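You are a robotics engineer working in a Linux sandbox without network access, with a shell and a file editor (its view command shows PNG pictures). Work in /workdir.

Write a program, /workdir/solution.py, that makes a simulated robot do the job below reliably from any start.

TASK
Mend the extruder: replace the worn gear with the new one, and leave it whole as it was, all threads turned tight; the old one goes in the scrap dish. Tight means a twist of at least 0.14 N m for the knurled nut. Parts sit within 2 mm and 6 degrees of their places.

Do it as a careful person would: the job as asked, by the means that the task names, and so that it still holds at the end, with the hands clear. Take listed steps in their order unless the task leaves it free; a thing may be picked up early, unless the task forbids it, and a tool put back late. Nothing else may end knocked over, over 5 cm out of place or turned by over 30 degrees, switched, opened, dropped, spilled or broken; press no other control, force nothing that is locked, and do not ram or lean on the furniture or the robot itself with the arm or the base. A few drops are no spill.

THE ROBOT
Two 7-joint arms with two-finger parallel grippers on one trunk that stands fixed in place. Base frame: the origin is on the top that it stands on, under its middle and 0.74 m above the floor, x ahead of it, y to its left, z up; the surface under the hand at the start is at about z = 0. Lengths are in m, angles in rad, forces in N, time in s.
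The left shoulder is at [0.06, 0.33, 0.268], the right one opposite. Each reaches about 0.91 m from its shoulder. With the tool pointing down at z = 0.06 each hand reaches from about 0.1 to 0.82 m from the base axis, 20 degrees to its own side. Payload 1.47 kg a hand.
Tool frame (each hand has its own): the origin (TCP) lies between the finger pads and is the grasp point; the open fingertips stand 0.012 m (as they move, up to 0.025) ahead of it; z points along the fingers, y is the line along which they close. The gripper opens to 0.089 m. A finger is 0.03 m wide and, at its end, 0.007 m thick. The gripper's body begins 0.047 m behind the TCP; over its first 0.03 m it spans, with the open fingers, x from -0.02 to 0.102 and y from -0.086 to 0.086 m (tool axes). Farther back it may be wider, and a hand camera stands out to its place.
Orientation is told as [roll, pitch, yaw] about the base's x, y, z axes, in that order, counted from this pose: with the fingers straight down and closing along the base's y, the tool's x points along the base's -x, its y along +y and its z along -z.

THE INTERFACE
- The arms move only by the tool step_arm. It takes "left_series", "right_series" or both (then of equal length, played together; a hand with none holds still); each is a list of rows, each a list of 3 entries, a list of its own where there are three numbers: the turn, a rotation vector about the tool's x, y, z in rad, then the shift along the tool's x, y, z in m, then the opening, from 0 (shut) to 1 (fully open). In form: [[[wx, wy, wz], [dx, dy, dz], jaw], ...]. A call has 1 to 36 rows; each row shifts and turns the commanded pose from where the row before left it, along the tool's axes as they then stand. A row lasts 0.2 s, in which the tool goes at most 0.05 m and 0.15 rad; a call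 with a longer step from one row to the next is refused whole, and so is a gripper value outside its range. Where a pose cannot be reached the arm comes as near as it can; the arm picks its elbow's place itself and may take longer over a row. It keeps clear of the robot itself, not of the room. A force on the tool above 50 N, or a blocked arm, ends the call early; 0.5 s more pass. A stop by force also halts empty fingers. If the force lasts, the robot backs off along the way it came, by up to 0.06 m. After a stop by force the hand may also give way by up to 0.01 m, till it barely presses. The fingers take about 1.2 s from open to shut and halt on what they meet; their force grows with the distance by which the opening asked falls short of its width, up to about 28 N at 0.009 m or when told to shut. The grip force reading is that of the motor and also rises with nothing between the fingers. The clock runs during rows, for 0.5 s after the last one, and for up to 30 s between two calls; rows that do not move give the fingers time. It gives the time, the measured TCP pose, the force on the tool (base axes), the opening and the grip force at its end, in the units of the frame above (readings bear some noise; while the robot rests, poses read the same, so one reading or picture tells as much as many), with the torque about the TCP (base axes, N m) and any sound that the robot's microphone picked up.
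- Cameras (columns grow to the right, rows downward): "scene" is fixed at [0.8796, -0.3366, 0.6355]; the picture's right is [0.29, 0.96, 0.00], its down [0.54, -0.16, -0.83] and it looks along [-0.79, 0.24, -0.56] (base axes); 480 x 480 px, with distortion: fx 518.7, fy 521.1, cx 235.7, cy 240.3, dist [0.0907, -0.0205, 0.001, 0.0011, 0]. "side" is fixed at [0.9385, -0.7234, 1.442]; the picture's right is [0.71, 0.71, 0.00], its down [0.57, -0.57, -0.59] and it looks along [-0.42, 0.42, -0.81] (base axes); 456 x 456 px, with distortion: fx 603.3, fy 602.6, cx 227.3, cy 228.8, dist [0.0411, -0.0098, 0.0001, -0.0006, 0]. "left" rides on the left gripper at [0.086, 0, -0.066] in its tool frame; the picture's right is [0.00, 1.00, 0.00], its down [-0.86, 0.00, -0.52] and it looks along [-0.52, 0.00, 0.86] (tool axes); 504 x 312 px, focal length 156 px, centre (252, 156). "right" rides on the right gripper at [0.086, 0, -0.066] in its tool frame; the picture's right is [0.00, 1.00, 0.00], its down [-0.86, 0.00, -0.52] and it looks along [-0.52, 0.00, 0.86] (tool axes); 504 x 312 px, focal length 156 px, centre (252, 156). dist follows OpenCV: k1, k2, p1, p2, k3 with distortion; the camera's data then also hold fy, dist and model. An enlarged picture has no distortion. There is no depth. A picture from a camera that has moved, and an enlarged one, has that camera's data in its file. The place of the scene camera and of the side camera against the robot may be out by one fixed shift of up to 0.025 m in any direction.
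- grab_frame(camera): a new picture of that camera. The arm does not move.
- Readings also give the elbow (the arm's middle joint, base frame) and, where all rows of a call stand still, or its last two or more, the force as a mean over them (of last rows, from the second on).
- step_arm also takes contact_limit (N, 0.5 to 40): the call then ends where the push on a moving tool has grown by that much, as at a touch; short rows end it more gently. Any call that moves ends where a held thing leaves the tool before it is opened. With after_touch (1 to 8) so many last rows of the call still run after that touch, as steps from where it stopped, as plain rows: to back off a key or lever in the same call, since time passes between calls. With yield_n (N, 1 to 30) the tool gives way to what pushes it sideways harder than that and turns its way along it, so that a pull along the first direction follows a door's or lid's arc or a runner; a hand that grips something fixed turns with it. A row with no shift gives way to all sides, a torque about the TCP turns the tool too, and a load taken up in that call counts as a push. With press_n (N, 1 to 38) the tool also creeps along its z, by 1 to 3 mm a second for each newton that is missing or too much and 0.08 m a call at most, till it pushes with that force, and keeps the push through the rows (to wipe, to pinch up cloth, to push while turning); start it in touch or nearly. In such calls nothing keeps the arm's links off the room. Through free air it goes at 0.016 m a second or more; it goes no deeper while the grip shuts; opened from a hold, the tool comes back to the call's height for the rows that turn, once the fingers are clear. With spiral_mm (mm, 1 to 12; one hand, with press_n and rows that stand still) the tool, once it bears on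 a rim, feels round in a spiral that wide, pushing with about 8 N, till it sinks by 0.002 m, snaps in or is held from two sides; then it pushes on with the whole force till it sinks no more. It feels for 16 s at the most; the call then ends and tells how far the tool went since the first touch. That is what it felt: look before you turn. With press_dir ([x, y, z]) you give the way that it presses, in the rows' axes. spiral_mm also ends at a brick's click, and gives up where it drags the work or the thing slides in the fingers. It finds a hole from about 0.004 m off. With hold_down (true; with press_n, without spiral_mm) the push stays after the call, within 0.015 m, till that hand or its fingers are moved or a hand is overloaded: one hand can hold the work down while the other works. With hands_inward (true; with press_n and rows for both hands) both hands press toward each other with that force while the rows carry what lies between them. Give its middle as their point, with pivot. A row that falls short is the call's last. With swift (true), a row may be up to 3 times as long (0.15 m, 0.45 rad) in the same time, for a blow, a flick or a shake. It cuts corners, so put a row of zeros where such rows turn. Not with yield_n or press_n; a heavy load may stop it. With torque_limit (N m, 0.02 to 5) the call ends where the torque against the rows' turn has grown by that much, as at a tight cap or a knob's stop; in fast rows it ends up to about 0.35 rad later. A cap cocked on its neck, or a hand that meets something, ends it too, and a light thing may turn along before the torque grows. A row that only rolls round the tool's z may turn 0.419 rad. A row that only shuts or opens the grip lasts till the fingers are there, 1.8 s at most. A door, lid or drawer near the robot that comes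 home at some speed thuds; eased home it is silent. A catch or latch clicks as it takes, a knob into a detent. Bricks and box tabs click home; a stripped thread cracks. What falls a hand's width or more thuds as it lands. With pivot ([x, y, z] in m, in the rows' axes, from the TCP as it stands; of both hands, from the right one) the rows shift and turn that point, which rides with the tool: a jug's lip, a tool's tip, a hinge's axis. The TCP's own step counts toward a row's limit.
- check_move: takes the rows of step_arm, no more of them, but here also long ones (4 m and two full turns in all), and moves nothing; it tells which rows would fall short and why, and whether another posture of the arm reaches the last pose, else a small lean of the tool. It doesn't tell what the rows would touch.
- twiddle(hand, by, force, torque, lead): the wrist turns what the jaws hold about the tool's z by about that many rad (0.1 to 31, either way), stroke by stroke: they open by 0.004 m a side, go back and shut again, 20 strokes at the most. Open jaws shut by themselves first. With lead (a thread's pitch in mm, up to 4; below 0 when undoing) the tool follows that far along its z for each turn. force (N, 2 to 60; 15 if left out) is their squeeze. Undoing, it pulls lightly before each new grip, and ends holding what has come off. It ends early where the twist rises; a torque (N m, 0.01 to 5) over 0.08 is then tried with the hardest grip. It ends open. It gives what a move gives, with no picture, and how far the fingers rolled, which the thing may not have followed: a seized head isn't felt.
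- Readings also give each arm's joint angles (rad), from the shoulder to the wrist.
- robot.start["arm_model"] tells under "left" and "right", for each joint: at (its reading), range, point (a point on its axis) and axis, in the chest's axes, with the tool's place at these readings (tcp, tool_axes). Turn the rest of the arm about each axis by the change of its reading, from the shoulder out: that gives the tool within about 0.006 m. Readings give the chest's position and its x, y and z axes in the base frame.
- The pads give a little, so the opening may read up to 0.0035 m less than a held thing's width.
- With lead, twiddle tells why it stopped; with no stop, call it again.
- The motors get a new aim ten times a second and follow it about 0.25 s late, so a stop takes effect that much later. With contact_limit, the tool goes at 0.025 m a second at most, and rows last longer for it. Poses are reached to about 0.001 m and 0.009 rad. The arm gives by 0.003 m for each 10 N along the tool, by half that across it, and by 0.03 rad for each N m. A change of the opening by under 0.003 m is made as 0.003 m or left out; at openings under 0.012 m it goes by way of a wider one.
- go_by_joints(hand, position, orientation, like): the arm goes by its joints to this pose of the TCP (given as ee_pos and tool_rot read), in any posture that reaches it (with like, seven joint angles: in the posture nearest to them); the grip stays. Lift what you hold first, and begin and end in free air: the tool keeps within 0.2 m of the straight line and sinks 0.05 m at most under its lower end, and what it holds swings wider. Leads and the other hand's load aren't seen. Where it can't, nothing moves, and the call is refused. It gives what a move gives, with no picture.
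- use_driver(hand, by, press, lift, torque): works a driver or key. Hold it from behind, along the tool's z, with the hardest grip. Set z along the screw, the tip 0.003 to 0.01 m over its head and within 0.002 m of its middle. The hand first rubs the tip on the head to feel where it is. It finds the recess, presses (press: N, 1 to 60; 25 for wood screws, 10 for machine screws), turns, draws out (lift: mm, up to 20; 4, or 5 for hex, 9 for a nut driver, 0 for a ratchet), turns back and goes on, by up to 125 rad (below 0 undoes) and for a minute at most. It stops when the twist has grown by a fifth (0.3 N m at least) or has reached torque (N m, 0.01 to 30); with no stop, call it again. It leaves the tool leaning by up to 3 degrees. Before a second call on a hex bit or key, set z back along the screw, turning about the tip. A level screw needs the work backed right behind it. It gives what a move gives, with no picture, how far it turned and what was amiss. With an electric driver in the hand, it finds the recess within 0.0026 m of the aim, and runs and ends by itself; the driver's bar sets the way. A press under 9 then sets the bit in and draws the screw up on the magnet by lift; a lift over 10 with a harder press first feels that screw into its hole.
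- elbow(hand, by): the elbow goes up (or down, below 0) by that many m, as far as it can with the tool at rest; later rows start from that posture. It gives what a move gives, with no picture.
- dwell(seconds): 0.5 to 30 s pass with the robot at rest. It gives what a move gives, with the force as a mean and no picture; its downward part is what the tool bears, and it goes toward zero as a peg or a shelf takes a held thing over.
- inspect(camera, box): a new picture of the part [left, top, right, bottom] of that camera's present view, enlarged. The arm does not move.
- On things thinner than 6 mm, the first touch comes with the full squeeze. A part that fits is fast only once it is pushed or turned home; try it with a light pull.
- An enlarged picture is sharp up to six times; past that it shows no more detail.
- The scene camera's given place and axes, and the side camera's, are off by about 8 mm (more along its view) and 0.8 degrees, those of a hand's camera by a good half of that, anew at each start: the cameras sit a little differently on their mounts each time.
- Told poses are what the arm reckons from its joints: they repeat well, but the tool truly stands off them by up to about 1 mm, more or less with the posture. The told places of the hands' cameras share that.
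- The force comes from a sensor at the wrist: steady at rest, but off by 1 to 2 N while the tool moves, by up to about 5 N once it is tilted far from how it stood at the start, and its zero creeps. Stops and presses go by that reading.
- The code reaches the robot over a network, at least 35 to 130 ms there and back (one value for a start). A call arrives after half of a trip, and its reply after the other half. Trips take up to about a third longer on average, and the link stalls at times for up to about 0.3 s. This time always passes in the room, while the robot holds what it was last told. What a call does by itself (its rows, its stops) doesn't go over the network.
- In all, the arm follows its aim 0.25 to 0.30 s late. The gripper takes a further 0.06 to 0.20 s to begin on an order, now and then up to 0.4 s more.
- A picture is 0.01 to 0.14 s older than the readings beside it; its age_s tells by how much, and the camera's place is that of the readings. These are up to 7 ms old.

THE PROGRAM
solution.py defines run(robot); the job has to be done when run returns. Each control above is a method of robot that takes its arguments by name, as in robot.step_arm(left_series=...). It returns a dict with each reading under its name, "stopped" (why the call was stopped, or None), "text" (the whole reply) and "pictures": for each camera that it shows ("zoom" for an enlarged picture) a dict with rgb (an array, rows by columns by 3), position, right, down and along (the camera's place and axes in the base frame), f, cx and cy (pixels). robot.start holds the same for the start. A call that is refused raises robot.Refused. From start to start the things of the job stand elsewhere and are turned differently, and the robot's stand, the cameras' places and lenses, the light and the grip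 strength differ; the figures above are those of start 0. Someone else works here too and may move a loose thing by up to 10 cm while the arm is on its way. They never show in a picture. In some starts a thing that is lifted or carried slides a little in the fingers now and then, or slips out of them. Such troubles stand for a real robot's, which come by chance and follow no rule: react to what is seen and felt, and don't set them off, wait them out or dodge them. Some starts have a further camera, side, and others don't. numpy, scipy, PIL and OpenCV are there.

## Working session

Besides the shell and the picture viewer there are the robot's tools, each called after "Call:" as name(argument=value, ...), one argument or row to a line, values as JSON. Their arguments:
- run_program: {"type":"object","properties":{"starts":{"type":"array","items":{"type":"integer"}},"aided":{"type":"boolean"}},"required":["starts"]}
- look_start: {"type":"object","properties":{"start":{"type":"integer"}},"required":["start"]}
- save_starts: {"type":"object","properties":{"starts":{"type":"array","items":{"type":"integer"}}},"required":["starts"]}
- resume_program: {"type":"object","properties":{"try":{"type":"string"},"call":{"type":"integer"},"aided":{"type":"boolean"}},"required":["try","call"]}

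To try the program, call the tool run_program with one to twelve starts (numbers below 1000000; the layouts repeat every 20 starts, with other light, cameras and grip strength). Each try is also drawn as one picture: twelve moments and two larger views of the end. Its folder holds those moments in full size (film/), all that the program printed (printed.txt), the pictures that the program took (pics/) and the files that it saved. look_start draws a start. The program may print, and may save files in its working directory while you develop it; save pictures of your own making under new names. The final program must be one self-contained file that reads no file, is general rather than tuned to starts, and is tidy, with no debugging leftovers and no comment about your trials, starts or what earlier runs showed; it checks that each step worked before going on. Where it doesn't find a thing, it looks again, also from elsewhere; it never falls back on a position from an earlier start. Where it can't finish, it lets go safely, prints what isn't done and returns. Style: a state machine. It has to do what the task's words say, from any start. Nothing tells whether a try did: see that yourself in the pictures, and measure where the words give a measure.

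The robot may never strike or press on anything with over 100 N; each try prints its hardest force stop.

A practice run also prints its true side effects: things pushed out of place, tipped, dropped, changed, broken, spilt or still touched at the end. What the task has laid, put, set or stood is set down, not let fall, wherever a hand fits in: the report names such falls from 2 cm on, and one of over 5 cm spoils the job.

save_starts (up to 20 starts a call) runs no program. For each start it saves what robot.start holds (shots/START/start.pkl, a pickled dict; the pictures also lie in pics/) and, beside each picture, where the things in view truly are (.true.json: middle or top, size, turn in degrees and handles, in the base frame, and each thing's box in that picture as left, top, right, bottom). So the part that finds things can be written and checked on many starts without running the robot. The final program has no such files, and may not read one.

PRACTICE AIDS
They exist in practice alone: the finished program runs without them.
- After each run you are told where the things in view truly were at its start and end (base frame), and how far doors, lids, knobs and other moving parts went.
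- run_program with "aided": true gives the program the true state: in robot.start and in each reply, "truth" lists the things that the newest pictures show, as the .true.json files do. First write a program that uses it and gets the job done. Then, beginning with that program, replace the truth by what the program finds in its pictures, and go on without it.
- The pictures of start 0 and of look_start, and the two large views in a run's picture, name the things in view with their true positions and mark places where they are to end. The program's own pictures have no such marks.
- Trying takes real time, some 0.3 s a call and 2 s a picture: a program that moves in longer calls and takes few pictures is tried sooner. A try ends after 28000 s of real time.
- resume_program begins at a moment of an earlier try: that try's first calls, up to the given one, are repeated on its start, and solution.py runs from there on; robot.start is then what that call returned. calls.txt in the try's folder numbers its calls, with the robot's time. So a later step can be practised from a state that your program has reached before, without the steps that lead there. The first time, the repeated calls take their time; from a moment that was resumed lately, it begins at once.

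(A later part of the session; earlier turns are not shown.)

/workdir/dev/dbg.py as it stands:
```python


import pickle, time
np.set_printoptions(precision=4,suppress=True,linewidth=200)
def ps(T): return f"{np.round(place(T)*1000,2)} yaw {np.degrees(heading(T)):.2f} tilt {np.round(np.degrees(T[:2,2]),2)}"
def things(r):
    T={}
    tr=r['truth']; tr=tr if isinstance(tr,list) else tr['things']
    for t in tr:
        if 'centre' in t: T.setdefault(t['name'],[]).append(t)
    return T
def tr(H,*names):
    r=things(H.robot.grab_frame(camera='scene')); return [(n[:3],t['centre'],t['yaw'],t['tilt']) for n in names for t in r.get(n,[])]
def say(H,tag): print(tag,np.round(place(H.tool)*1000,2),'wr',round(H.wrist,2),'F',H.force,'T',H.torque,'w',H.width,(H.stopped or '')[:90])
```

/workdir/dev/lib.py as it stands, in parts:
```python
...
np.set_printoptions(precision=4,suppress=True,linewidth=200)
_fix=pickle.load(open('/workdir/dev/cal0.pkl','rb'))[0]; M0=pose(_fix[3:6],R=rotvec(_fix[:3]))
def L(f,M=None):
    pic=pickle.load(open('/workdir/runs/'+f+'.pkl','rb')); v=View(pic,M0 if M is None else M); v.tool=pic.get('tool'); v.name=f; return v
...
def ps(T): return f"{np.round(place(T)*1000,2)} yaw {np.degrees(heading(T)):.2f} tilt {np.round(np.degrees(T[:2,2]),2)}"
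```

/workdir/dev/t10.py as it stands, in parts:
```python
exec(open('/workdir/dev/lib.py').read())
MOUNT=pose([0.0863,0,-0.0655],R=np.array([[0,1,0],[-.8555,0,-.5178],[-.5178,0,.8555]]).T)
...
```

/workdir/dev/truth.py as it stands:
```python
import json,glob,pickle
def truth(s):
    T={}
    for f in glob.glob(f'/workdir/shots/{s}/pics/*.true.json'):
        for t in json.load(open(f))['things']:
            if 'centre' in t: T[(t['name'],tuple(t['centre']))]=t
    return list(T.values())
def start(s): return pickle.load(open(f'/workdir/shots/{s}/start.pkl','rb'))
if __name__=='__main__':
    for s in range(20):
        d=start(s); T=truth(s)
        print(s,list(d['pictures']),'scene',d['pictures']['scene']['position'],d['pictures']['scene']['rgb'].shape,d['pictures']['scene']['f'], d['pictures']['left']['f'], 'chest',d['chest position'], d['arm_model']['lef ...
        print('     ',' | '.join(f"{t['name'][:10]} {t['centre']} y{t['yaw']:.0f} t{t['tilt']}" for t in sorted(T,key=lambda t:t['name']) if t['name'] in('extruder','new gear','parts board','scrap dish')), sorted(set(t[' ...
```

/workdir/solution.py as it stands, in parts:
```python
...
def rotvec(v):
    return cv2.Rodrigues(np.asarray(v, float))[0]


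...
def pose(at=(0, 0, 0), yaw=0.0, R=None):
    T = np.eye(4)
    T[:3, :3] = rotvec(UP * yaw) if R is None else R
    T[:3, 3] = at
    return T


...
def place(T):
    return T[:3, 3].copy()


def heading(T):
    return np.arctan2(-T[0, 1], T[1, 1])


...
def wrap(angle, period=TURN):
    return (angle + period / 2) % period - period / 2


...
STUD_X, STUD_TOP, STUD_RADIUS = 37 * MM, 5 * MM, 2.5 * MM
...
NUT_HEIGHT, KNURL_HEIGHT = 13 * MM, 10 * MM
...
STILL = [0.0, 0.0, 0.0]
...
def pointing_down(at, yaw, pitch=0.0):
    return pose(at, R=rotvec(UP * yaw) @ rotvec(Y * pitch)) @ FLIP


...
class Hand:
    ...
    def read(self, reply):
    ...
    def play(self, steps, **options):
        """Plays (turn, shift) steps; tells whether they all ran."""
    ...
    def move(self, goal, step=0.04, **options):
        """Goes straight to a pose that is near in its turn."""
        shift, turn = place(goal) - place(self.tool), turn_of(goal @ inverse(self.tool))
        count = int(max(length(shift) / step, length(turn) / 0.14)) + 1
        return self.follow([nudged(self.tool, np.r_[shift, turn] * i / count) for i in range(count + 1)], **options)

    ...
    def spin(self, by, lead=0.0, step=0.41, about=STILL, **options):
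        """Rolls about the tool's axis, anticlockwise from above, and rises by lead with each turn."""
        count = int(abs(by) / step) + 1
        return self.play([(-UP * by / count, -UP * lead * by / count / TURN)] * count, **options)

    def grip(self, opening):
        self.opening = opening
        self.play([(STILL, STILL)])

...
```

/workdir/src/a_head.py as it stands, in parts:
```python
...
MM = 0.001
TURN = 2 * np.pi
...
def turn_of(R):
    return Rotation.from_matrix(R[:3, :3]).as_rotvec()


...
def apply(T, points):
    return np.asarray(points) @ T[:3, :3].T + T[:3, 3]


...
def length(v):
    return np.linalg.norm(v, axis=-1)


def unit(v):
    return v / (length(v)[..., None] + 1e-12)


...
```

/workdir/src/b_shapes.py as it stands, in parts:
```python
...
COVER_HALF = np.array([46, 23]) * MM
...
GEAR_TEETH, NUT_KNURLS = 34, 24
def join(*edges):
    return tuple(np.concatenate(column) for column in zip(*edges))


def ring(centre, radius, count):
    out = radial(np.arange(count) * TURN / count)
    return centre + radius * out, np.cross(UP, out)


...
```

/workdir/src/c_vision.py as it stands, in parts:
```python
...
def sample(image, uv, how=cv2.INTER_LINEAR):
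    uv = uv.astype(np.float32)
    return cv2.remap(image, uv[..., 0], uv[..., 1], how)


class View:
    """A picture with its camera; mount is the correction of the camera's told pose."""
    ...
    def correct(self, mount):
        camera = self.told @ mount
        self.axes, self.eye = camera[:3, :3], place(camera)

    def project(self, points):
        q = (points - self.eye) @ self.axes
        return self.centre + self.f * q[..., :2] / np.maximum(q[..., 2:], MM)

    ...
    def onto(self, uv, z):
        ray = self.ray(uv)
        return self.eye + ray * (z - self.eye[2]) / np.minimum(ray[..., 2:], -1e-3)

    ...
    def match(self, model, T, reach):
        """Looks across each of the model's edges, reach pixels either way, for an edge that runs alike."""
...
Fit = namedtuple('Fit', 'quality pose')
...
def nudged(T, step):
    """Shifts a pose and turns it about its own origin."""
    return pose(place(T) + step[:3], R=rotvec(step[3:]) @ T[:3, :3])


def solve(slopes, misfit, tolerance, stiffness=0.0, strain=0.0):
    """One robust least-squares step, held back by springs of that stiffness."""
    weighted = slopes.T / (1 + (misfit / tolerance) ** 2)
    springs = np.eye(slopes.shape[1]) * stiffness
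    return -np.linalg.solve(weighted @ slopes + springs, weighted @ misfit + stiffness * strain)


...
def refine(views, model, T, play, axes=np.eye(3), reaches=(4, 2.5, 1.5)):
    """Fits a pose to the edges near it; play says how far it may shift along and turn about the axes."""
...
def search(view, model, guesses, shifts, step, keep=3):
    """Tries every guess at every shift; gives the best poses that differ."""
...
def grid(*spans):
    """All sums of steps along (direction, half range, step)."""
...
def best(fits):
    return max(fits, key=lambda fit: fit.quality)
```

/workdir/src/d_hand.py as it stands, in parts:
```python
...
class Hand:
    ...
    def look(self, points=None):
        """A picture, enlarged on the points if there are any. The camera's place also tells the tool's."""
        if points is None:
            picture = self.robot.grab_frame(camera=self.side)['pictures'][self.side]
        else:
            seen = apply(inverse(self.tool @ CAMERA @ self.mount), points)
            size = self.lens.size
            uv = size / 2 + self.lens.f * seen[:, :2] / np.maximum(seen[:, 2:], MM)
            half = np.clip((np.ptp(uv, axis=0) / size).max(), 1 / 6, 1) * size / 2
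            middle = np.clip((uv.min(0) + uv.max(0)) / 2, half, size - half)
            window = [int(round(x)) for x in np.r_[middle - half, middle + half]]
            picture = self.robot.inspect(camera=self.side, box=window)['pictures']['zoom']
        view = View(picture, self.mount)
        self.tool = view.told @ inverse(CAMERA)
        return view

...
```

Call:
resume_program(
  try="013_start0",
  call=409,
  aided=true,
)

```text
start 0: the program ran to its end; ended at 845 s after 93 calls; force stops 0; side effects: cover nut is still touched; picture: runs/014_start0/film.png
truly, at the start (base frame, m): extruder middle [0.271, -0.154, 0.045], turned 110.0 degrees; new gear middle [0.434, 0.093, 0.015], turned 76.0 degrees; extruder cover middle [0.269, -0.15, 0.08], turned 110.0 degrees; knurled nut middle [0.282, -0.185, 0.09], turned 110.0 degrees; knurled nut middle [0.257, -0.115, 0.09], turned 110.0 degrees; worn gear middle [0.267, -0.145, 0.067], turned 110.0 degrees; scrap dish top [0.332, 0.079, 0.01], turned 135.0 degrees; parts board middle [0.409, 0.098, 0.009], turned 87.0 degrees; scrap dish middle [0.332, 0.079, 0.017], turned -45.0 degrees
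truly, at the end (base frame, m): extruder middle [0.269, -0.154, 0.045], turned 109.0 degrees; new gear middle [0.265, -0.144, 0.067], turned 12.0 degrees; extruder cover middle [0.268, -0.15, 0.08], turned 109.0 degrees; knurled nut middle [0.279, -0.185, 0.09], turned 119.0 degrees; knurled nut middle [0.419, -0.05, 0.007], turned -71.0 degrees; worn gear middle [0.333, 0.078, 0.019], turned 136.0 degrees; scrap dish top [0.332, 0.079, 0.01], turned 135.0 degrees; scrap dish middle [0.332, 0.079, 0.017], turned -45.0 degrees; parts board middle [0.409, 0.098, 0.009], turned 87.0 degrees
 6 [ 280.  -185.   111.5] wr -2.09 F [-0.2 -1.4  0.4] T [-0.02 -0.01  0.02] w 0.022 
    4.16 [('knu', [0.28, -0.185, 0.091], -178.0, 0), ('ext', [0.269, -0.154, 0.045], 110.0, 0)]
grip [ 280.3 -185.   111.4] wr 2.08 F [-1.1  0.5 -0.1] T [0.   0.04 0.01] w 0.0217 
stroke 7 [ 280.6 -184.9  111.2] wr 1.2 F [ 0.6 -0.5 -0.3] T [-0.05  0.   -0.06] w 0.0213 stopped in row 6 (left hand): the torque grew by the amount asked; the commanded pose is n
    0.88 [('knu', [0.28, -0.185, 0.09], 133.0, 0), ('ext', [0.269, -0.154, 0.045], 110.0, 0)]
rest [ 280.6 -184.9  111.2] wr 1.21 F [ 0.5 -0.1 -0.2] T [-0.02 -0.04 -0.03] w 0.0213 
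grip [ 280.5 -184.9  110.7] wr 1.02 F [ 0.7 -0.7 -0.4] T [-0.05 -0.02  0.01] w 0.022 
tw [ 280.6 -184.9  110.7] wr 0.99 F [ 0.   0.1 -0.2] T [-0.02 -0.03  0.04] w 0.022 
    -2.864 [('knu', [0.28, -0.185, 0.09], 131.0, 0), ('ext', [0.269, -0.154, 0.045], 110.0, 0)]
tw [ 280.6 -184.9  110.7] wr 0.95 F [ 0.1 -0.3 -0.4] T [0.04 0.   0.05] w 0.022 
    -2.908 [('knu', [0.28, -0.185, 0.09], 129.0, 0), ('ext', [0.269, -0.154, 0.045], 110.0, 0)]
tw [ 280.6 -184.9  110.7] wr 0.91 F [-0.1 -0.2 -0.4] T [ 0.02 -0.01  0.06] w 0.022 
    -2.946 [('knu', [0.28, -0.185, 0.09], 127.0, 0), ('ext', [0.269, -0.154, 0.045], 110.0, 0)]
tw [ 280.6 -185.   110.7] wr 0.87 F [ 0.3  0.2 -0.6] T [-0.02  0.03  0.08] w 0.022 
    -2.988 [('knu', [0.28, -0.185, 0.09], 124.0, 0), ('ext', [0.269, -0.154, 0.045], 110.0, 0)]
tw [ 280.6 -185.   110.7] wr 0.84 F [ 0.  -0.1 -0.5] T [0.01 0.   0.08] w 0.022 
    -3.026 [('knu', [0.28, -0.185, 0.09], 122.0, 0), ('ext', [0.269, -0.154, 0.045], 110.0, 0)]
tw [ 280.6 -185.   110.7] wr 0.8 F [ 0.3  0.  -0.5] T [-0.04 -0.01  0.08] w 0.022 
    -3.068 [('knu', [0.28, -0.185, 0.09], 121.0, 0), ('ext', [0.269, -0.154, 0.045], 110.0, 0)]
tw [ 279.7 -185.2  110.7] wr 0.77 F [ 0.2 -0.5 -0.3] T [0.01 0.02 0.12] w 0.022 
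    -3.106 [('knu', [0.279, -0.185, 0.09], 120.0, 0), ('ext', [0.269, -0.154, 0.045], 109.0, 0)]
tw [ 279.7 -185.2  110.8] wr 0.73 F [ 0.3 -0.6 -0.6] T [0.03 0.02 0.08] w 0.022 
    3.138 [('knu', [0.279, -0.185, 0.09], 120.0, 0), ('ext', [0.269, -0.154, 0.045], 109.0, 0)]
tw [ 279.6 -185.1  110.9] wr 0.69 F [ 0.2 -2.5 -0.5] T [-0.01  0.08  0.1 ] w 0.022 
    3.093 [('knu', [0.279, -0.185, 0.09], 119.0, 0), ('ext', [0.269, -0.154, 0.045], 109.0, 0)]
tw [ 279.9 -185.2  110.9] wr 0.66 F [ 0.7 -1.9 -0.8] T [-0.14 -0.04  0.07] w 0.022 
    3.054 [('knu', [0.279, -0.185, 0.09], 119.0, 0), ('ext', [0.269, -0.154, 0.045], 109.0, 0)]
```

```bash
cd /workdir; head -24 runs/014_start0/printed.txt | cut -c1-200
```

```text
start [ 280.82 -183.94  115.72] wr 1.86 F [-0.1  0.6  0.2] T [-0.09 -0.04  0.  ] w 0.022 stopped in row 6 (left hand): the force on the tool changed by as much as was asked; the c
press [ 281.8 -184.3  116.1] wr 1.86 F [-0.2  0.6  2.4] T [-0.04 -0.01  0.01] w 0.022 
turn [ 282.4 -185.5  115.8] wr 0.94 F [ 2.2 -4.4  0.9] T [ 0.   -0.01  0.02] w 0.022 
turn [ 281.2 -186.8  115.7] wr 0.02 F [ 1.6 -5.3 -0.2] T [-0.18 -0.11  0.03] w 0.022 
turn [ 281.3 -185.7  115.5] wr -0.9 F [ 1.4 -3.9 -1.6] T [-0.22  0.1   0.02] w 0.022 
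turn [ 280.6 -184.9  115.4] wr -1.81 F [ 0.  -2.2 -0.5] T [-0.21 -0.01  0.  ] w 0.022 
cam [ 279.6  -185.13  115.61] wr -1.81 F [ 0.  -2.2 -0.5] T [-0.21 -0.01  0.  ] w 0.022 
[('knu', [0.282, -0.184, 0.095], -160.0, 0), ('knu', [0.419, -0.05, 0.007], -71.0, 0), ('ext', [0.27, -0.153, 0.045], 111.0, 0)]
pull [ 280.6 -184.8  115.4] wr -1.81 F [-0.6 -3.  -0.4] T [-0.13 -0.03  0.02] w 0.022 stopped in row 5 (left hand): the force on the tool changed by as much as was asked; the c
[('knu', [0.282, -0.184, 0.095], -160.0, 0), ('knu', [0.419, -0.05, 0.007], -71.0, 0), ('ext', [0.27, -0.153, 0.045], 111.0, 0)]
grip [ 281.3 -184.5  115.7] wr 2.1 F [ 2.9 -0.7 -0.4] T [-0.03 -0.01  0.  ] w 0.022 
stroke 0 [ 280.2 -185.3  115. ] wr -2.07 F [ 1.8 -1.8  0. ] T [-0.06  0.    0.02] w 0.022 
    4.18 [('knu', [0.28, -0.185, 0.094], -62.0, 0), ('ext', [0.269, -0.154, 0.045], 109.0, 0)]
grip [ 280.3 -184.7  114. ] wr 2.06 F [ 0.1  0.1 -0.1] T [-0.02 -0.01  0.01] w 0.022 
stroke 1 [ 278.6 -185.6  113.4] wr -2.08 F [-2.3 -2.2 -0.1] T [-0.09 -0.01  0.02] w 0.022 
    4.14 [('knu', [0.28, -0.185, 0.093], 39.0, 0), ('ext', [0.269, -0.154, 0.045], 109.0, 0)]
grip [ 280.8 -185.3  114.6] wr 2.08 F [ 0.3  0.8 -0.1] T [-0.07 -0.01  0.  ] w 0.0213 
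stroke 2 [ 280.2 -185.6  114.1] wr -2.06 F [-0.6  0.1  0. ] T [-0.05 -0.05 -0.01] w 0.0213 
    4.14 [('knu', [0.281, -0.185, 0.093], 140.0, 0), ('ext', [0.27, -0.154, 0.045], 110.0, 0)]
grip [ 280.4 -184.8  113.3] wr 2.06 F [ 0.4  0.  -0.2] T [-0.05  0.    0.  ] w 0.022 
stroke 3 [ 278.8 -185.   112.8] wr -2.07 F [-2.4  0.2 -0.4] T [-0.11  0.    0.03] w 0.022 
    4.13 [('knu', [0.28, -0.185, 0.092], -119.0, 0), ('ext', [0.269, -0.154, 0.045], 109.0, 0)]
grip [ 279.7 -185.   112.5] wr 2.08 F [-2.5  1.2  0.5] T [-0.04  0.03 -0.01] w 0.0217 
stroke 4 [ 279.5 -185.3  111.8] wr -2.08 F [-2.8  0.7 -0.2] T [-0.06 -0.01  0.03] w 0.0217 
```

```bash
cd /workdir; tail -4 runs/014_start0/calls.txt; cat > dev/e11.py <<'E'
def extra(r): return [l for l in r['text'].split('\n') if not l.startswith(('left_','right_','chest','clock'))]
def angles(H):
    C=pose([0.268,-0.150,0.0837],np.radians(109)); N=C@pose([-STUD_X,0,NUT_HEIGHT])
    return tr(H,'knurled nut','extruder')[::2]
def run(robot):
    H=Hand(robot,'left'); H.mount=pose([0.00026939,-0.00160244,-0.01025123],R=rotvec([0.00570186,-0.00710743,-0.00203299]))
    H.opening=0; say(H,'start'); c=place(H.tool)
    def regrip():
        H.grip(0.03); H.spin(1.0-H.wrist); H.move(pose(c,R=pointing_down(c,heading(H.tool))[:3,:3])); H.grip(0); H.play([(STILL,STILL)]*3); say(H,'grip'); print(H.robot.dwell(seconds=0.5)['left_gripper_force'])
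    regrip()
    y=heading(H.tool); H.spin(-0.6,step=0.05,torque_limit=0.2); say(H,'spin'); print('   ',round(wrap(heading(H.tool)-y),3),angles(H))
    regrip()
    for tq in (0.16,0.2,0.3):
        y=heading(H.tool); r=H.read(robot.twiddle(hand='left',by=1.0,torque=tq,lead=0.8)); say(H,'twiddle'); print(extra(r)); print('   ',round(wrap(heading(H.tool)-y),3),angles(H))
E
(cat src/[a-d]_*.py dev/dbg.py dev/e11.py) > solution.py
```

```text
499 842.9 s grab_frame
500 843.8 s step_arm
501 844.8 s step_arm
502 845.0 s grab_frame
```

Call:
resume_program(
  try="014_start0",
  call=501,
  aided=true,
)

```text
start 0: the program ran to its end; ended at 896 s after 21 calls; force stops 0; side effects: none; picture: runs/015_start0/film.png
truly, at the start (base frame, m): extruder middle [0.271, -0.154, 0.045], turned 110.0 degrees; new gear middle [0.434, 0.093, 0.015], turned 76.0 degrees; extruder cover middle [0.269, -0.15, 0.08], turned 110.0 degrees; knurled nut middle [0.282, -0.185, 0.09], turned 110.0 degrees; knurled nut middle [0.257, -0.115, 0.09], turned 110.0 degrees; worn gear middle [0.267, -0.145, 0.067], turned 110.0 degrees; scrap dish top [0.332, 0.079, 0.01], turned 135.0 degrees; parts board middle [0.409, 0.098, 0.009], turned 87.0 degrees; scrap dish middle [0.332, 0.079, 0.017], turned -45.0 degrees
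truly, at the end (base frame, m): extruder middle [0.269, -0.154, 0.045], turned 109.0 degrees; new gear middle [0.265, -0.144, 0.067], turned 12.0 degrees; extruder cover middle [0.268, -0.15, 0.08], turned 109.0 degrees; knurled nut middle [0.279, -0.185, 0.09], turned 109.0 degrees; knurled nut middle [0.419, -0.05, 0.007], turned -71.0 degrees; worn gear middle [0.333, 0.078, 0.019], turned 136.0 degrees; scrap dish top [0.332, 0.079, 0.01], turned 135.0 degrees; scrap dish middle [0.332, 0.079, 0.017], turned -45.0 degrees; parts board middle [0.409, 0.098, 0.009], turned 87.0 degrees
start [ 279.58 -185.08  110.88] wr 0.66 F [ 0.7 -1.9 -0.8] T [-0.14 -0.04  0.07] w 0.022 
grip [ 279.2 -184.8  110.8] wr 0.96 F [ 0.2  1.2 -0.7] T [-0.01  0.04  0.02] w 0.0213 
28.2
spin [ 279.  -184.8  110.8] wr 0.94 F [ 0.1  0.7 -0.7] T [ 0.01  0.03 -0.16] w 0.0213 stopped in row 3 (left hand): the torque grew by the amount asked; the commanded pose is n
    -0.024 [('knu', [0.279, -0.185, 0.09], 118.0, 0), ('ext', [0.269, -0.154, 0.045], 109.0, 0)]
grip [ 280.2 -185.   110.7] wr 0.99 F [ 0.4  1.5 -0.1] T [ 0.13  0.13 -0.03] w 0.0217 
27.8
twiddle [ 280.6 -184.9  110.5] wr 0.96 F [ 0.1  0.  -0.2] T [0.   0.03 0.01] w 0.0325 the twist at the wrist rose to the torque asked for
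['fingers rolled: 0.017', 'strokes: 2', 'stopped: the twist at the wrist rose to the torque asked for']
    -0.053 [('knu', [0.279, -0.185, 0.09], 118.0, 0), ('ext', [0.269, -0.154, 0.045], 109.0, 0)]
twiddle [ 280.5 -185.   110.2] wr 0.92 F [-0.1  0.3 -0.6] T [-0.04 -0.02  0.01] w 0.0325 the twist at the wrist rose to the torque asked for
['fingers rolled: 0.017', 'strokes: 2', 'stopped: the twist at the wrist rose to the torque asked for']
    -0.059 [('knu', [0.279, -0.185, 0.09], 115.0, 0), ('ext', [0.269, -0.154, 0.045], 109.0, 0)]
twiddle [ 280.5 -185.1  109.5] wr 0.79 F [ 0.   0.2 -0.4] T [-0.02 -0.01  0.02] w 0.0325 the twist at the wrist rose to the torque asked for
['fingers rolled: 0.017', 'strokes: 2', 'stopped: the twist at the wrist rose to the torque asked for']
    -0.145 [('knu', [0.279, -0.185, 0.09], 109.0, 0), ('ext', [0.269, -0.154, 0.045], 109.0, 0)]
```

```bash
cd /workdir; cat runs/015_start0/printed.txt | cut -c1-600
```

```text
start [ 279.58 -185.08  110.88] wr 0.66 F [ 0.7 -1.9 -0.8] T [-0.14 -0.04  0.07] w 0.022 
grip [ 279.2 -184.8  110.8] wr 0.96 F [ 0.2  1.2 -0.7] T [-0.01  0.04  0.02] w 0.0213 
28.2
spin [ 279.  -184.8  110.8] wr 0.94 F [ 0.1  0.7 -0.7] T [ 0.01  0.03 -0.16] w 0.0213 stopped in row 3 (left hand): the torque grew by the amount asked; the commanded pose is n
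    -0.024 [('knu', [0.279, -0.185, 0.09], 118.0, 0), ('ext', [0.269, -0.154, 0.045], 109.0, 0)]
grip [ 280.2 -185.   110.7] wr 0.99 F [ 0.4  1.5 -0.1] T [ 0.13  0.13 -0.03] w 0.0217 
27.8
twiddle [ 280.6 -184.9  110.5] wr 0.96 F [ 0.1  0.  -0.2] T [0.   0.03 0.01] w 0.0325 the twist at the wrist rose to the torque asked for
['fingers rolled: 0.017', 'strokes: 2', 'stopped: the twist at the wrist rose to the torque asked for']
    -0.053 [('knu', [0.279, -0.185, 0.09], 118.0, 0), ('ext', [0.269, -0.154, 0.045], 109.0, 0)]
twiddle [ 280.5 -185.   110.2] wr 0.92 F [-0.1  0.3 -0.6] T [-0.04 -0.02  0.01] w 0.0325 the twist at the wrist rose to the torque asked for
['fingers rolled: 0.017', 'strokes: 2', 'stopped: the twist at the wrist rose to the torque asked for']
    -0.059 [('knu', [0.279, -0.185, 0.09], 115.0, 0), ('ext', [0.269, -0.154, 0.045], 109.0, 0)]
twiddle [ 280.5 -185.1  109.5] wr 0.79 F [ 0.   0.2 -0.4] T [-0.02 -0.01  0.02] w 0.0325 the twist at the wrist rose to the torque asked for
['fingers rolled: 0.017', 'strokes: 2', 'stopped: the twist at the wrist rose to the torque asked for']
    -0.145 [('knu', [0.279, -0.185, 0.09], 109.0, 0), ('ext', [0.269, -0.154, 0.045], 109.0, 0)]
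```

```bash
cd /workdir; cat > dev/t11.py <<'E'
import sys; sys.path.insert(0,'dev')
from truth import *; from kin import *
np.set_printoptions(precision=3,suppress=True,linewidth=200)
s=start(0); K=Kin(s,'left'); q=np.array(s['left_joint angles']); t,R,P,A=K.fk(q); print(t);print(P);print(A);print(K.rng)
for n in range(20):
    T={t['name']:t for t in truth(n)}
    out=f'{n:2d} '
    pts=[np.array(T[k]['centre'][:2]) for k in('extruder cover','new gear','scrap dish')]
    out+=' '.join(str(p) for p in pts)+f" yaw {T['extruder cover']['yaw']:4.0f} "
    for sg in (1,-1):
        d=[np.linalg.norm(p-[0.06,0.33*sg]) for p in pts]
        out+=f" | {np.round(d,2)} {min(min(d)-0.22,0.72-max(d)):.2f}"
    print(out)
E
python3 dev/t11.py
```

```text
[0.462 0.026 0.319]
[[0.06  0.33  0.268]
 [0.06  0.33  0.268]
 [0.082 0.318 0.56 ]
 [0.123 0.286 0.555]
 [0.402 0.073 0.565]
 [0.402 0.073 0.565]
 [0.462 0.026 0.469]]
[[ 0.     0.    -1.   ]
 [ 0.468  0.884  0.   ]
 [-0.074  0.039 -0.996]
 [ 0.609  0.793 -0.014]
 [-0.776  0.6    0.193]
 [ 0.612  0.791 -0.   ]
 [-0.001  0.001  1.   ]]
[[-3.054  3.054]
 [-2.025  2.059]
 [-3.054  3.054]
 [-0.052  3.159]
 [-3.054  3.054]
 [-1.658  3.107]
 [-3.054  3.054]]
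 0 [ 0.269 -0.15 ] [0.434 0.093] [0.332 0.079] yaw  110  | [0.52 0.44 0.37] 0.15 | [0.28 0.56 0.49] 0.06
 1 [ 0.217 -0.113] [0.313 0.089] [0.242 0.044] yaw   52  | [0.47 0.35 0.34] 0.12 | [0.27 0.49 0.42] 0.05
 2 [ 0.279 -0.214] [0.33  0.055] [0.258 0.008] yaw  120  | [0.59 0.39 0.38] 0.13 | [0.25 0.47 0.39] 0.03
 3 [ 0.38  -0.177] [0.389 0.016] [0.264 0.047] yaw  105  | [0.6  0.45 0.35] 0.12 | [0.35 0.48 0.43] 0.13
 4 [ 0.359 -0.018] [0.307 0.195] [0.196 0.153] yaw  176  | [0.46 0.28 0.22] 0.00 | [0.43 0.58 0.5 ] 0.14
 5 [ 0.265 -0.177] [0.301 0.043] [0.212 0.022] yaw   39  | [0.55 0.37 0.34] 0.12 | [0.26 0.44 0.38] 0.04
 6 [ 0.263 -0.045] [0.353 0.145] [0.168 0.083] yaw -179  | [0.43 0.35 0.27] 0.05 | [0.35 0.56 0.43] 0.13
 7 [ 0.421 -0.077] [0.384 0.174] [0.238 0.119] yaw  111  | [0.54 0.36 0.28] 0.06 | [0.44 0.6  0.48] 0.12
 8 [ 0.357 -0.178] [0.444 0.119] [0.329 0.038] yaw   61  | [0.59 0.44 0.4 ] 0.13 | [0.33 0.59 0.46] 0.11
 9 [ 0.344 -0.122] [0.474 0.128] [0.302 0.133] yaw  106  | [0.53 0.46 0.31] 0.09 | [0.35 0.62 0.52] 0.10
10 [ 0.403 -0.116] [0.407 0.12 ] [0.282 0.121] yaw   32  | [0.56 0.41 0.3 ] 0.08 | [0.4  0.57 0.5 ] 0.15
11 [ 0.344 -0.14 ] [0.351 0.049] [0.244 0.023] yaw    8  | [0.55 0.4  0.36] 0.14 | [0.34 0.48 0.4 ] 0.12
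12 [ 0.363 -0.042] [0.44  0.177] [0.338 0.105] yaw   91  | [0.48 0.41 0.36] 0.14 | [0.42 0.63 0.52] 0.09
13 [ 0.244 -0.129] [0.375 0.055] [0.315 0.043] yaw  128  | [0.49 0.42 0.38] 0.16 | [0.27 0.5  0.45] 0.05
14 [ 0.291 -0.167] [0.452 0.048] [0.369 0.057] yaw  118  | [0.55 0.48 0.41] 0.17 | [0.28 0.54 0.5 ] 0.06
15 [ 0.315 -0.021] [0.442 0.235] [0.326 0.187] yaw  126  | [0.43 0.39 0.3 ] 0.08 | [0.4  0.68 0.58] 0.04
16 [ 0.236 -0.14 ] [0.31  0.064] [ 0.306 -0.024] yaw   88  | [0.5  0.37 0.43] 0.15 | [0.26 0.47 0.39] 0.04
17 [ 0.231 -0.14 ] [0.443 0.149] [0.299 0.131] yaw   48  | [0.5  0.42 0.31] 0.09 | [0.26 0.61 0.52] 0.04
18 [ 0.349 -0.213] [ 0.324 -0.033] [0.258 0.046] yaw   86  | [0.62 0.45 0.35] 0.10 | [0.31 0.4  0.42] 0.09
19 [0.207 0.03 ] [0.353 0.193] [0.222 0.21 ] yaw   29  | [0.33 0.32 0.2 ] -0.02 | [0.39 0.6  0.56] 0.12
```

```bash
cd /workdir; cat > src/e_find.py <<'E'


# ---------------------------------------------------------------- finding parts in pictures

Kind = namedtuple('Kind', 'edges rough turns step half height width above opening')
NUT = Kind(nut_edges, nut_rough, np.arange(5) * TURN / NUT_KNURLS / 5, 0.5 * MM, np.array([11, 11]) * MM,
           NUT_HEIGHT, width=22 * MM, above=15 * MM, opening=34 * MM)
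GEAR = Kind(gear_edges, gear_rough, np.arange(5) * TURN / GEAR_TEETH / 5, 0.5 * MM, np.array([18, 18]) * MM,
            GEAR_HEIGHT, width=34.3 * MM, above=18 * MM, opening=46 * MM)
COVER = Kind(cover_edges, cover_edges, np.arange(-3, 4) * 0.03, MM, COVER_HALF,
             COVER_HEIGHT, width=46 * MM, above=17 * MM, opening=60 * MM)
FRAME = Kind(frame_edges, frame_edges, np.arange(-3, 4) * 0.03, MM, np.array([53, 23]) * MM,
             83.7 * MM, width=None, above=None, opening=None)

SEEN, CLEARLY_SEEN = 0.58, 0.75
FREE = np.array([5 * MM] * 3 + [0.2] * 3)
STANDING = np.array([5 * MM, 5 * MM, 0, 0, 0, 0.2])
DISH_SIZE, DISH_RIM = 75 * MM, 25 * MM
LEANING = np.radians(38)


def pin_down(view, kind, guess, span=2 * MM, depth=4 * MM, leans=(np.zeros(3),), play=FREE):
    """The part's exact pose, from a guess that is good to within span."""
    guesses = [nudged(guess, np.r_[0, 0, 0, lean]) @ pose(yaw=turn) for lean in leans for turn in kind.turns]
    shifts = grid((view.axes[:, 0], span, kind.step), (view.axes[:, 1], span, kind.step),
                  (unit(place(guess) - view.eye), depth, 4 * kind.step))
    if not play[2]:
        shifts = grid((X, span, kind.step), (Y, span, kind.step))
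    return best(refine([view], kind.edges, fit.pose, play, reaches=(3, 2, 1.5))
                for fit in search(view, kind.edges, guesses, shifts, kind.step))


def detect(view, kind, guesses, span, depth=4 * MM):
    """The part's exact pose, from rough guesses at how and where it lies."""
    step = 1.5 * MM
    rough = search(view, kind.rough, guesses, grid((X, span, step), (Y, span, step)), step)
    fit = best(pin_down(view, kind, guess.pose, depth=depth) for guess in rough)
    if fit.quality < CLEARLY_SEEN:
        leans = grid((X, 0.12, 0.12), (Y, 0.12, 0.12))
        fit = best([fit] + [pin_down(view, kind, guess.pose, 1.5 * MM, depth, leans) for guess in rough[:2]])
    return fit


def colour_masks(view):
    """Where the picture is the cover's red, the dish's green and the board's blue."""
    rgb = cv2.GaussianBlur(view.rgb, (0, 0), 0.8) + 8
    greyish = rgb[(rgb.max(2) < 1.35 * rgb.min(2)) & (rgb.min(2) > 50) & (rgb.max(2) < 250)]
    cast = np.median(greyish / greyish.mean(1, keepdims=True), axis=0) if len(greyish) else 1
    r, g, b = np.moveaxis(rgb / cast, 2, 0)
    return {'red': (r > 1.6 * g) & (g - b < 0.2 * (r - g)),
            'green': (g > 1.18 * r) & (g > 1.18 * b),
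            'blue': (b > 1.25 * r) & (b > 1.08 * g)}


def patch(view, colour, z, size):
    """The patch of that colour, at height z, that is most like a rectangle of that size."""
    fits = [Fit(0, None)]
    mask = colour_masks(view)[colour].astype(np.uint8)
    for contour in cv2.findContours(mask, cv2.RETR_EXTERNAL, cv2.CHAIN_APPROX_NONE)[0]:
        if len(contour) < 12:
            continue
        centre, sides, angle = cv2.minAreaRect(view.onto(contour[:, 0], z)[:, :2].astype(np.float32))
        ratios = (np.sort(sides)[::-1] + MM) / size
        if np.hypot(*centre) < 0.75 and centre[0] > 0.05:
            yaw = np.radians(angle + 90 * (sides[1] > sides[0]))
            fits.append(Fit(np.minimum(ratios, 1 / ratios).prod(), pose((*centre, z), yaw)))
    return best(fits)


def is_tan(view, T):
    """Whether the gear at that pose has the worn one's colour."""
    r, _, b = np.median(sample(view.rgb, view.project(apply(T, ring(0, 11 * MM, 24)[0]))[None])[0], axis=0)
    return r > 1.4 * b


def calibrate(views, fits):
    """The camera's mount and the cover's pose that explain all views, with the misfit left in pixels."""
    mount, T = np.eye(4), fits[0].pose
    matches = [view.match(cover_edges, fit.pose, 1.5) for view, fit in zip(views, fits)]
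    for tolerance in (100, 100, 10, 2, 1, 1):
        rows = []
        for m in matches:
            m.view.correct(mount)
            misfit, slope, points = m.misfit(T)
            axes, eye = m.view.axes, m.view.eye
            rows.append((np.c_[slope, np.cross(points - place(T), slope),
                               -slope @ axes, -np.cross(points - eye, slope) @ axes], misfit))
        slopes, misfit = join(*rows)
        step = solve(slopes, misfit, tolerance, 1.0)
        T, mount = nudged(T, step[:6]), mount @ nudged(np.eye(4), step[6:])
    return mount, T, max(np.median(abs(misfit)) for _, misfit in rows)
E
cat > dev/t12.py <<'E'
exec(open('/workdir/dev/lib.py').read())
sys.path.insert(0,'/workdir/dev'); import truth as TR
for n in range(20):
    s=TR.start(n); T={t['name']:t for t in TR.truth(n)}; out=f'{n:2d}'
    for cam in ('scene','side','left','right'):
        if cam not in s['pictures']: out+=' | '+' '*38; continue
        v=View(s['pictures'][cam]); out+=' |'
        for col,z,size,name in (('red',.084,(.092,.046),'extruder cover'),('green',.025,(.075,.075),'scrap dish'),('blue',.006,(.19,.11),'parts board')):
            f=patch(v,col,z,size)
            out+=f' {f.quality:.2f} {length(place(f.pose)[:2]-T[name]["centre"][:2])*1000:3.0f}' if f.pose is not None else '   -     '
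            if col=='red': out+=f' {np.degrees(wrap(heading(f.pose)-np.radians(T[name]["yaw"]),np.pi)):4.0f}' if f.pose is not None else '     '
    print(out)
for r in (0,6,11):
    t0=time.time()
    V=[L(f[5:-4],np.eye(4)) for f in sorted(glob.glob(f'runs/009_start{r}/v*.pkl'))]
    g=patch(V[2],'red',.084,(.092,.046)); print(g.quality,ps(g.pose))
    F=[detect(v,COVER,[g.pose],0.02,0.012) for v in V]; print([round(f.quality,2) for f in F])
    M,T,e=calibrate(V,F); print(place(M)*1000,turn_of(M),ps(T),e,time.time()-t0, json.load(open(f'runs/009_start{r}/T.json'))['extruder cover'][0]['centre'])
E
python3 dev/t12.py
```

```text
 0 | 0.72  17    1 0.71  16 0.91  15 | 0.81  25   -1 0.87  23 0.98  22 | 0.21  39  -20 0.96  10 0.94   8 |   -           0.41  40 0.76  21
 1 | 0.86   6   -0 0.85   9 0.98   9 | 0.81  23    1 0.87  23 0.96  25 | 0.85   7    2 0.98   6 0.94   5 | 0.87   5    0 0.82   6 0.99   5
 2 | 0.84   3   -0 0.80   0 0.98   1 | 0.72  28   -1 0.75  26 0.96  23 | 0.84   6    0 0.92   8 0.95   8 | 0.80  34  -30   -      0.13  96
 3 | 0.79  20    0 0.76  20 0.96  20 | 0.80   5   -0 0.78   7 0.99   4 | 0.89   6    0 0.98   7 0.96   7 | 0.80   5   -1 0.73   4 0.96   3
 4 | 0.78  19   -1 0.78  20 1.00  18 | 0.83  25   -0 0.81  28 0.61  10 | 0.80   2    0 0.16  36 0.58  38 | 0.81   6   -0   -      0.02  93
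 5 | 0.76  17    0 0.69  20 0.91  18 | 0.75  15    1 0.78  16 0.98  16 | 0.84   2    0 0.93   3 0.98   3 | 0.80   6    0 0.74   5 0.98   4
 6 | 0.69  15    1 0.70   8 0.88  12 | 0.70  21    2 0.74  22 0.95  16 | 0.84   6    0 0.23  33 0.79  13 | 0.54  32   90   -      0.56  55
 7 | 0.79  17    0 0.72  23 0.95  19 | 0.76  14   -1 0.66  12 0.95   7 | 0.91  14    2 0.43  32 0.86   5 | 0.82   7   -1 0.76   3 0.97   3
 8 | 0.78  11    1 0.70  10 0.94   6 | 0.72  13   -1 0.75   9 0.98   4 | 0.91  10   -1 0.58  19 0.72  28 | 0.79  10    0 0.60  28 0.48  56
 9 | 0.79  17    0 0.74  19 0.94  18 | 0.74  23   -0 0.75  24 0.95  22 | 0.86  10    0 0.90   3 0.97   4 | 0.83   4    1 0.74   4 0.96   7
10 | 0.81  14   -0 0.85  14 0.97  12 | 0.77  13   -1 0.82  18 1.00  17 | 0.81   6   -1 0.92   5 0.99   4 | 0.83   7   -1 0.78   5 0.98   7
11 | 0.72  12   -1 0.64  13 0.93  14 | 0.80  10    1 0.77   7 0.98  10 | 0.84   7   -1 0.96   3 0.93   3 | 0.79  11   -1   -      0.62  36
12 | 0.75  25   -1 0.79  28 0.93  30 | 0.83  10    1 0.86  11 1.00  14 | 0.91  12   -1 0.92  10 0.98   9 | 0.83   7   -0 0.82   9 0.75  27
13 | 0.71  22   -0 0.71  31 0.90  29 | 0.68  15   -3 0.69  13 0.95  10 | 0.85   4   -0 0.94   2 0.96   4 | 0.53  51  -38 0.79  21 0.81  33
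14 | 0.84  17    0 0.81  15 0.95  15 | 0.78  14    0 0.86  11 1.00  10 | 0.84   7   -0 0.96   1 0.96   2 | 0.82   8    0 0.77  11 0.99   9
15 | 0.80  12   -1 0.77  18 0.98  13 | 0.76   8   -0 0.82  11 0.99  13 | 0.78   6   -1 0.92   6 0.98   5 | 0.87   4    0 0.84   7 0.99   6
16 | 0.80  15    0 0.80  15 0.96  17 | 0.84   8    1 0.84   7 0.26  60 |   -           0.79  12 0.19  72 | 0.22  17    2 0.77   4 0.59  30
17 | 0.80   3    0 0.77   5 0.98   3 | 0.83  11    1 0.83   7 1.00   4 | 0.78  20   -0 0.92   6 0.97   5 | 0.87   4   -1 0.80   8 0.97   6
18 | 0.81   3   -1 0.78   7 0.98   6 | 0.79  21   -1 0.80  21 0.36  46 | 0.80   8    0   -      0.06  82 | 0.83   6    0 0.70   7 0.87   7
19 | 0.71  30   -2 0.66  33 0.92  32 | 0.73  23   -0 0.85  27 0.82  30 |   -             -      0.38  57 |   -             -      0.58  41
0.9686423353839801 [ 267.21 -149.89   84.  ] yaw 110.07 tilt [0. 0.]
[np.float64(0.89), np.float64(0.9), np.float64(0.86), np.float64(0.86), np.float64(0.93), np.float64(0.88), np.float64(0.89), np.float64(0.9), np.float64(0.86), np.float64(0.92), np.float64(0.91)]
[  0.2367  -1.6517 -10.2759] [ 0.0055 -0.0069 -0.002 ] [ 268.64 -150.28   83.58] yaw 109.75 tilt [-0.04 -0.06] 0.4320776278983316 1.5565903186798096 [0.269, -0.15, 0.08]
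0.8355067626110779 [265.6  -47.11  84.  ] yaw 1.59 tilt [0. 0.]
[np.float64(0.79), np.float64(0.87), np.float64(0.85), np.float64(0.85), np.float64(0.86), np.float64(0.84), np.float64(0.8), np.float64(0.81), np.float64(0.86), np.float64(0.9), np.float64(0.85)]
[ 4.1505 -0.0202  6.166 ] [-0.0059 -0.0049  0.0031] [261.66 -45.53  83.05] yaw 1.27 tilt [-0.03  0.17] 0.5190357293729904 1.5556063652038574 [0.263, -0.045, 0.08]
0.9033168577861073 [ 346.26 -142.36   84.  ] yaw 7.65 tilt [0. 0.]
[np.float64(0.85), np.float64(0.9), np.float64(0.85), np.float64(0.85), np.float64(0.9), np.float64(0.83), np.float64(0.76), np.float64(0.85), np.float64(0.91), np.float64(0.87), np.float64(0.86)]
[ 1.1793  0.7838 -6.34  ] [ 0.0031 -0.0021 -0.0023] [ 344.72 -139.96   82.85] yaw 7.75 tilt [0.04 0.1 ] 0.4422547260489418 1.5540120601654053 [0.344, -0.14, 0.08]
```

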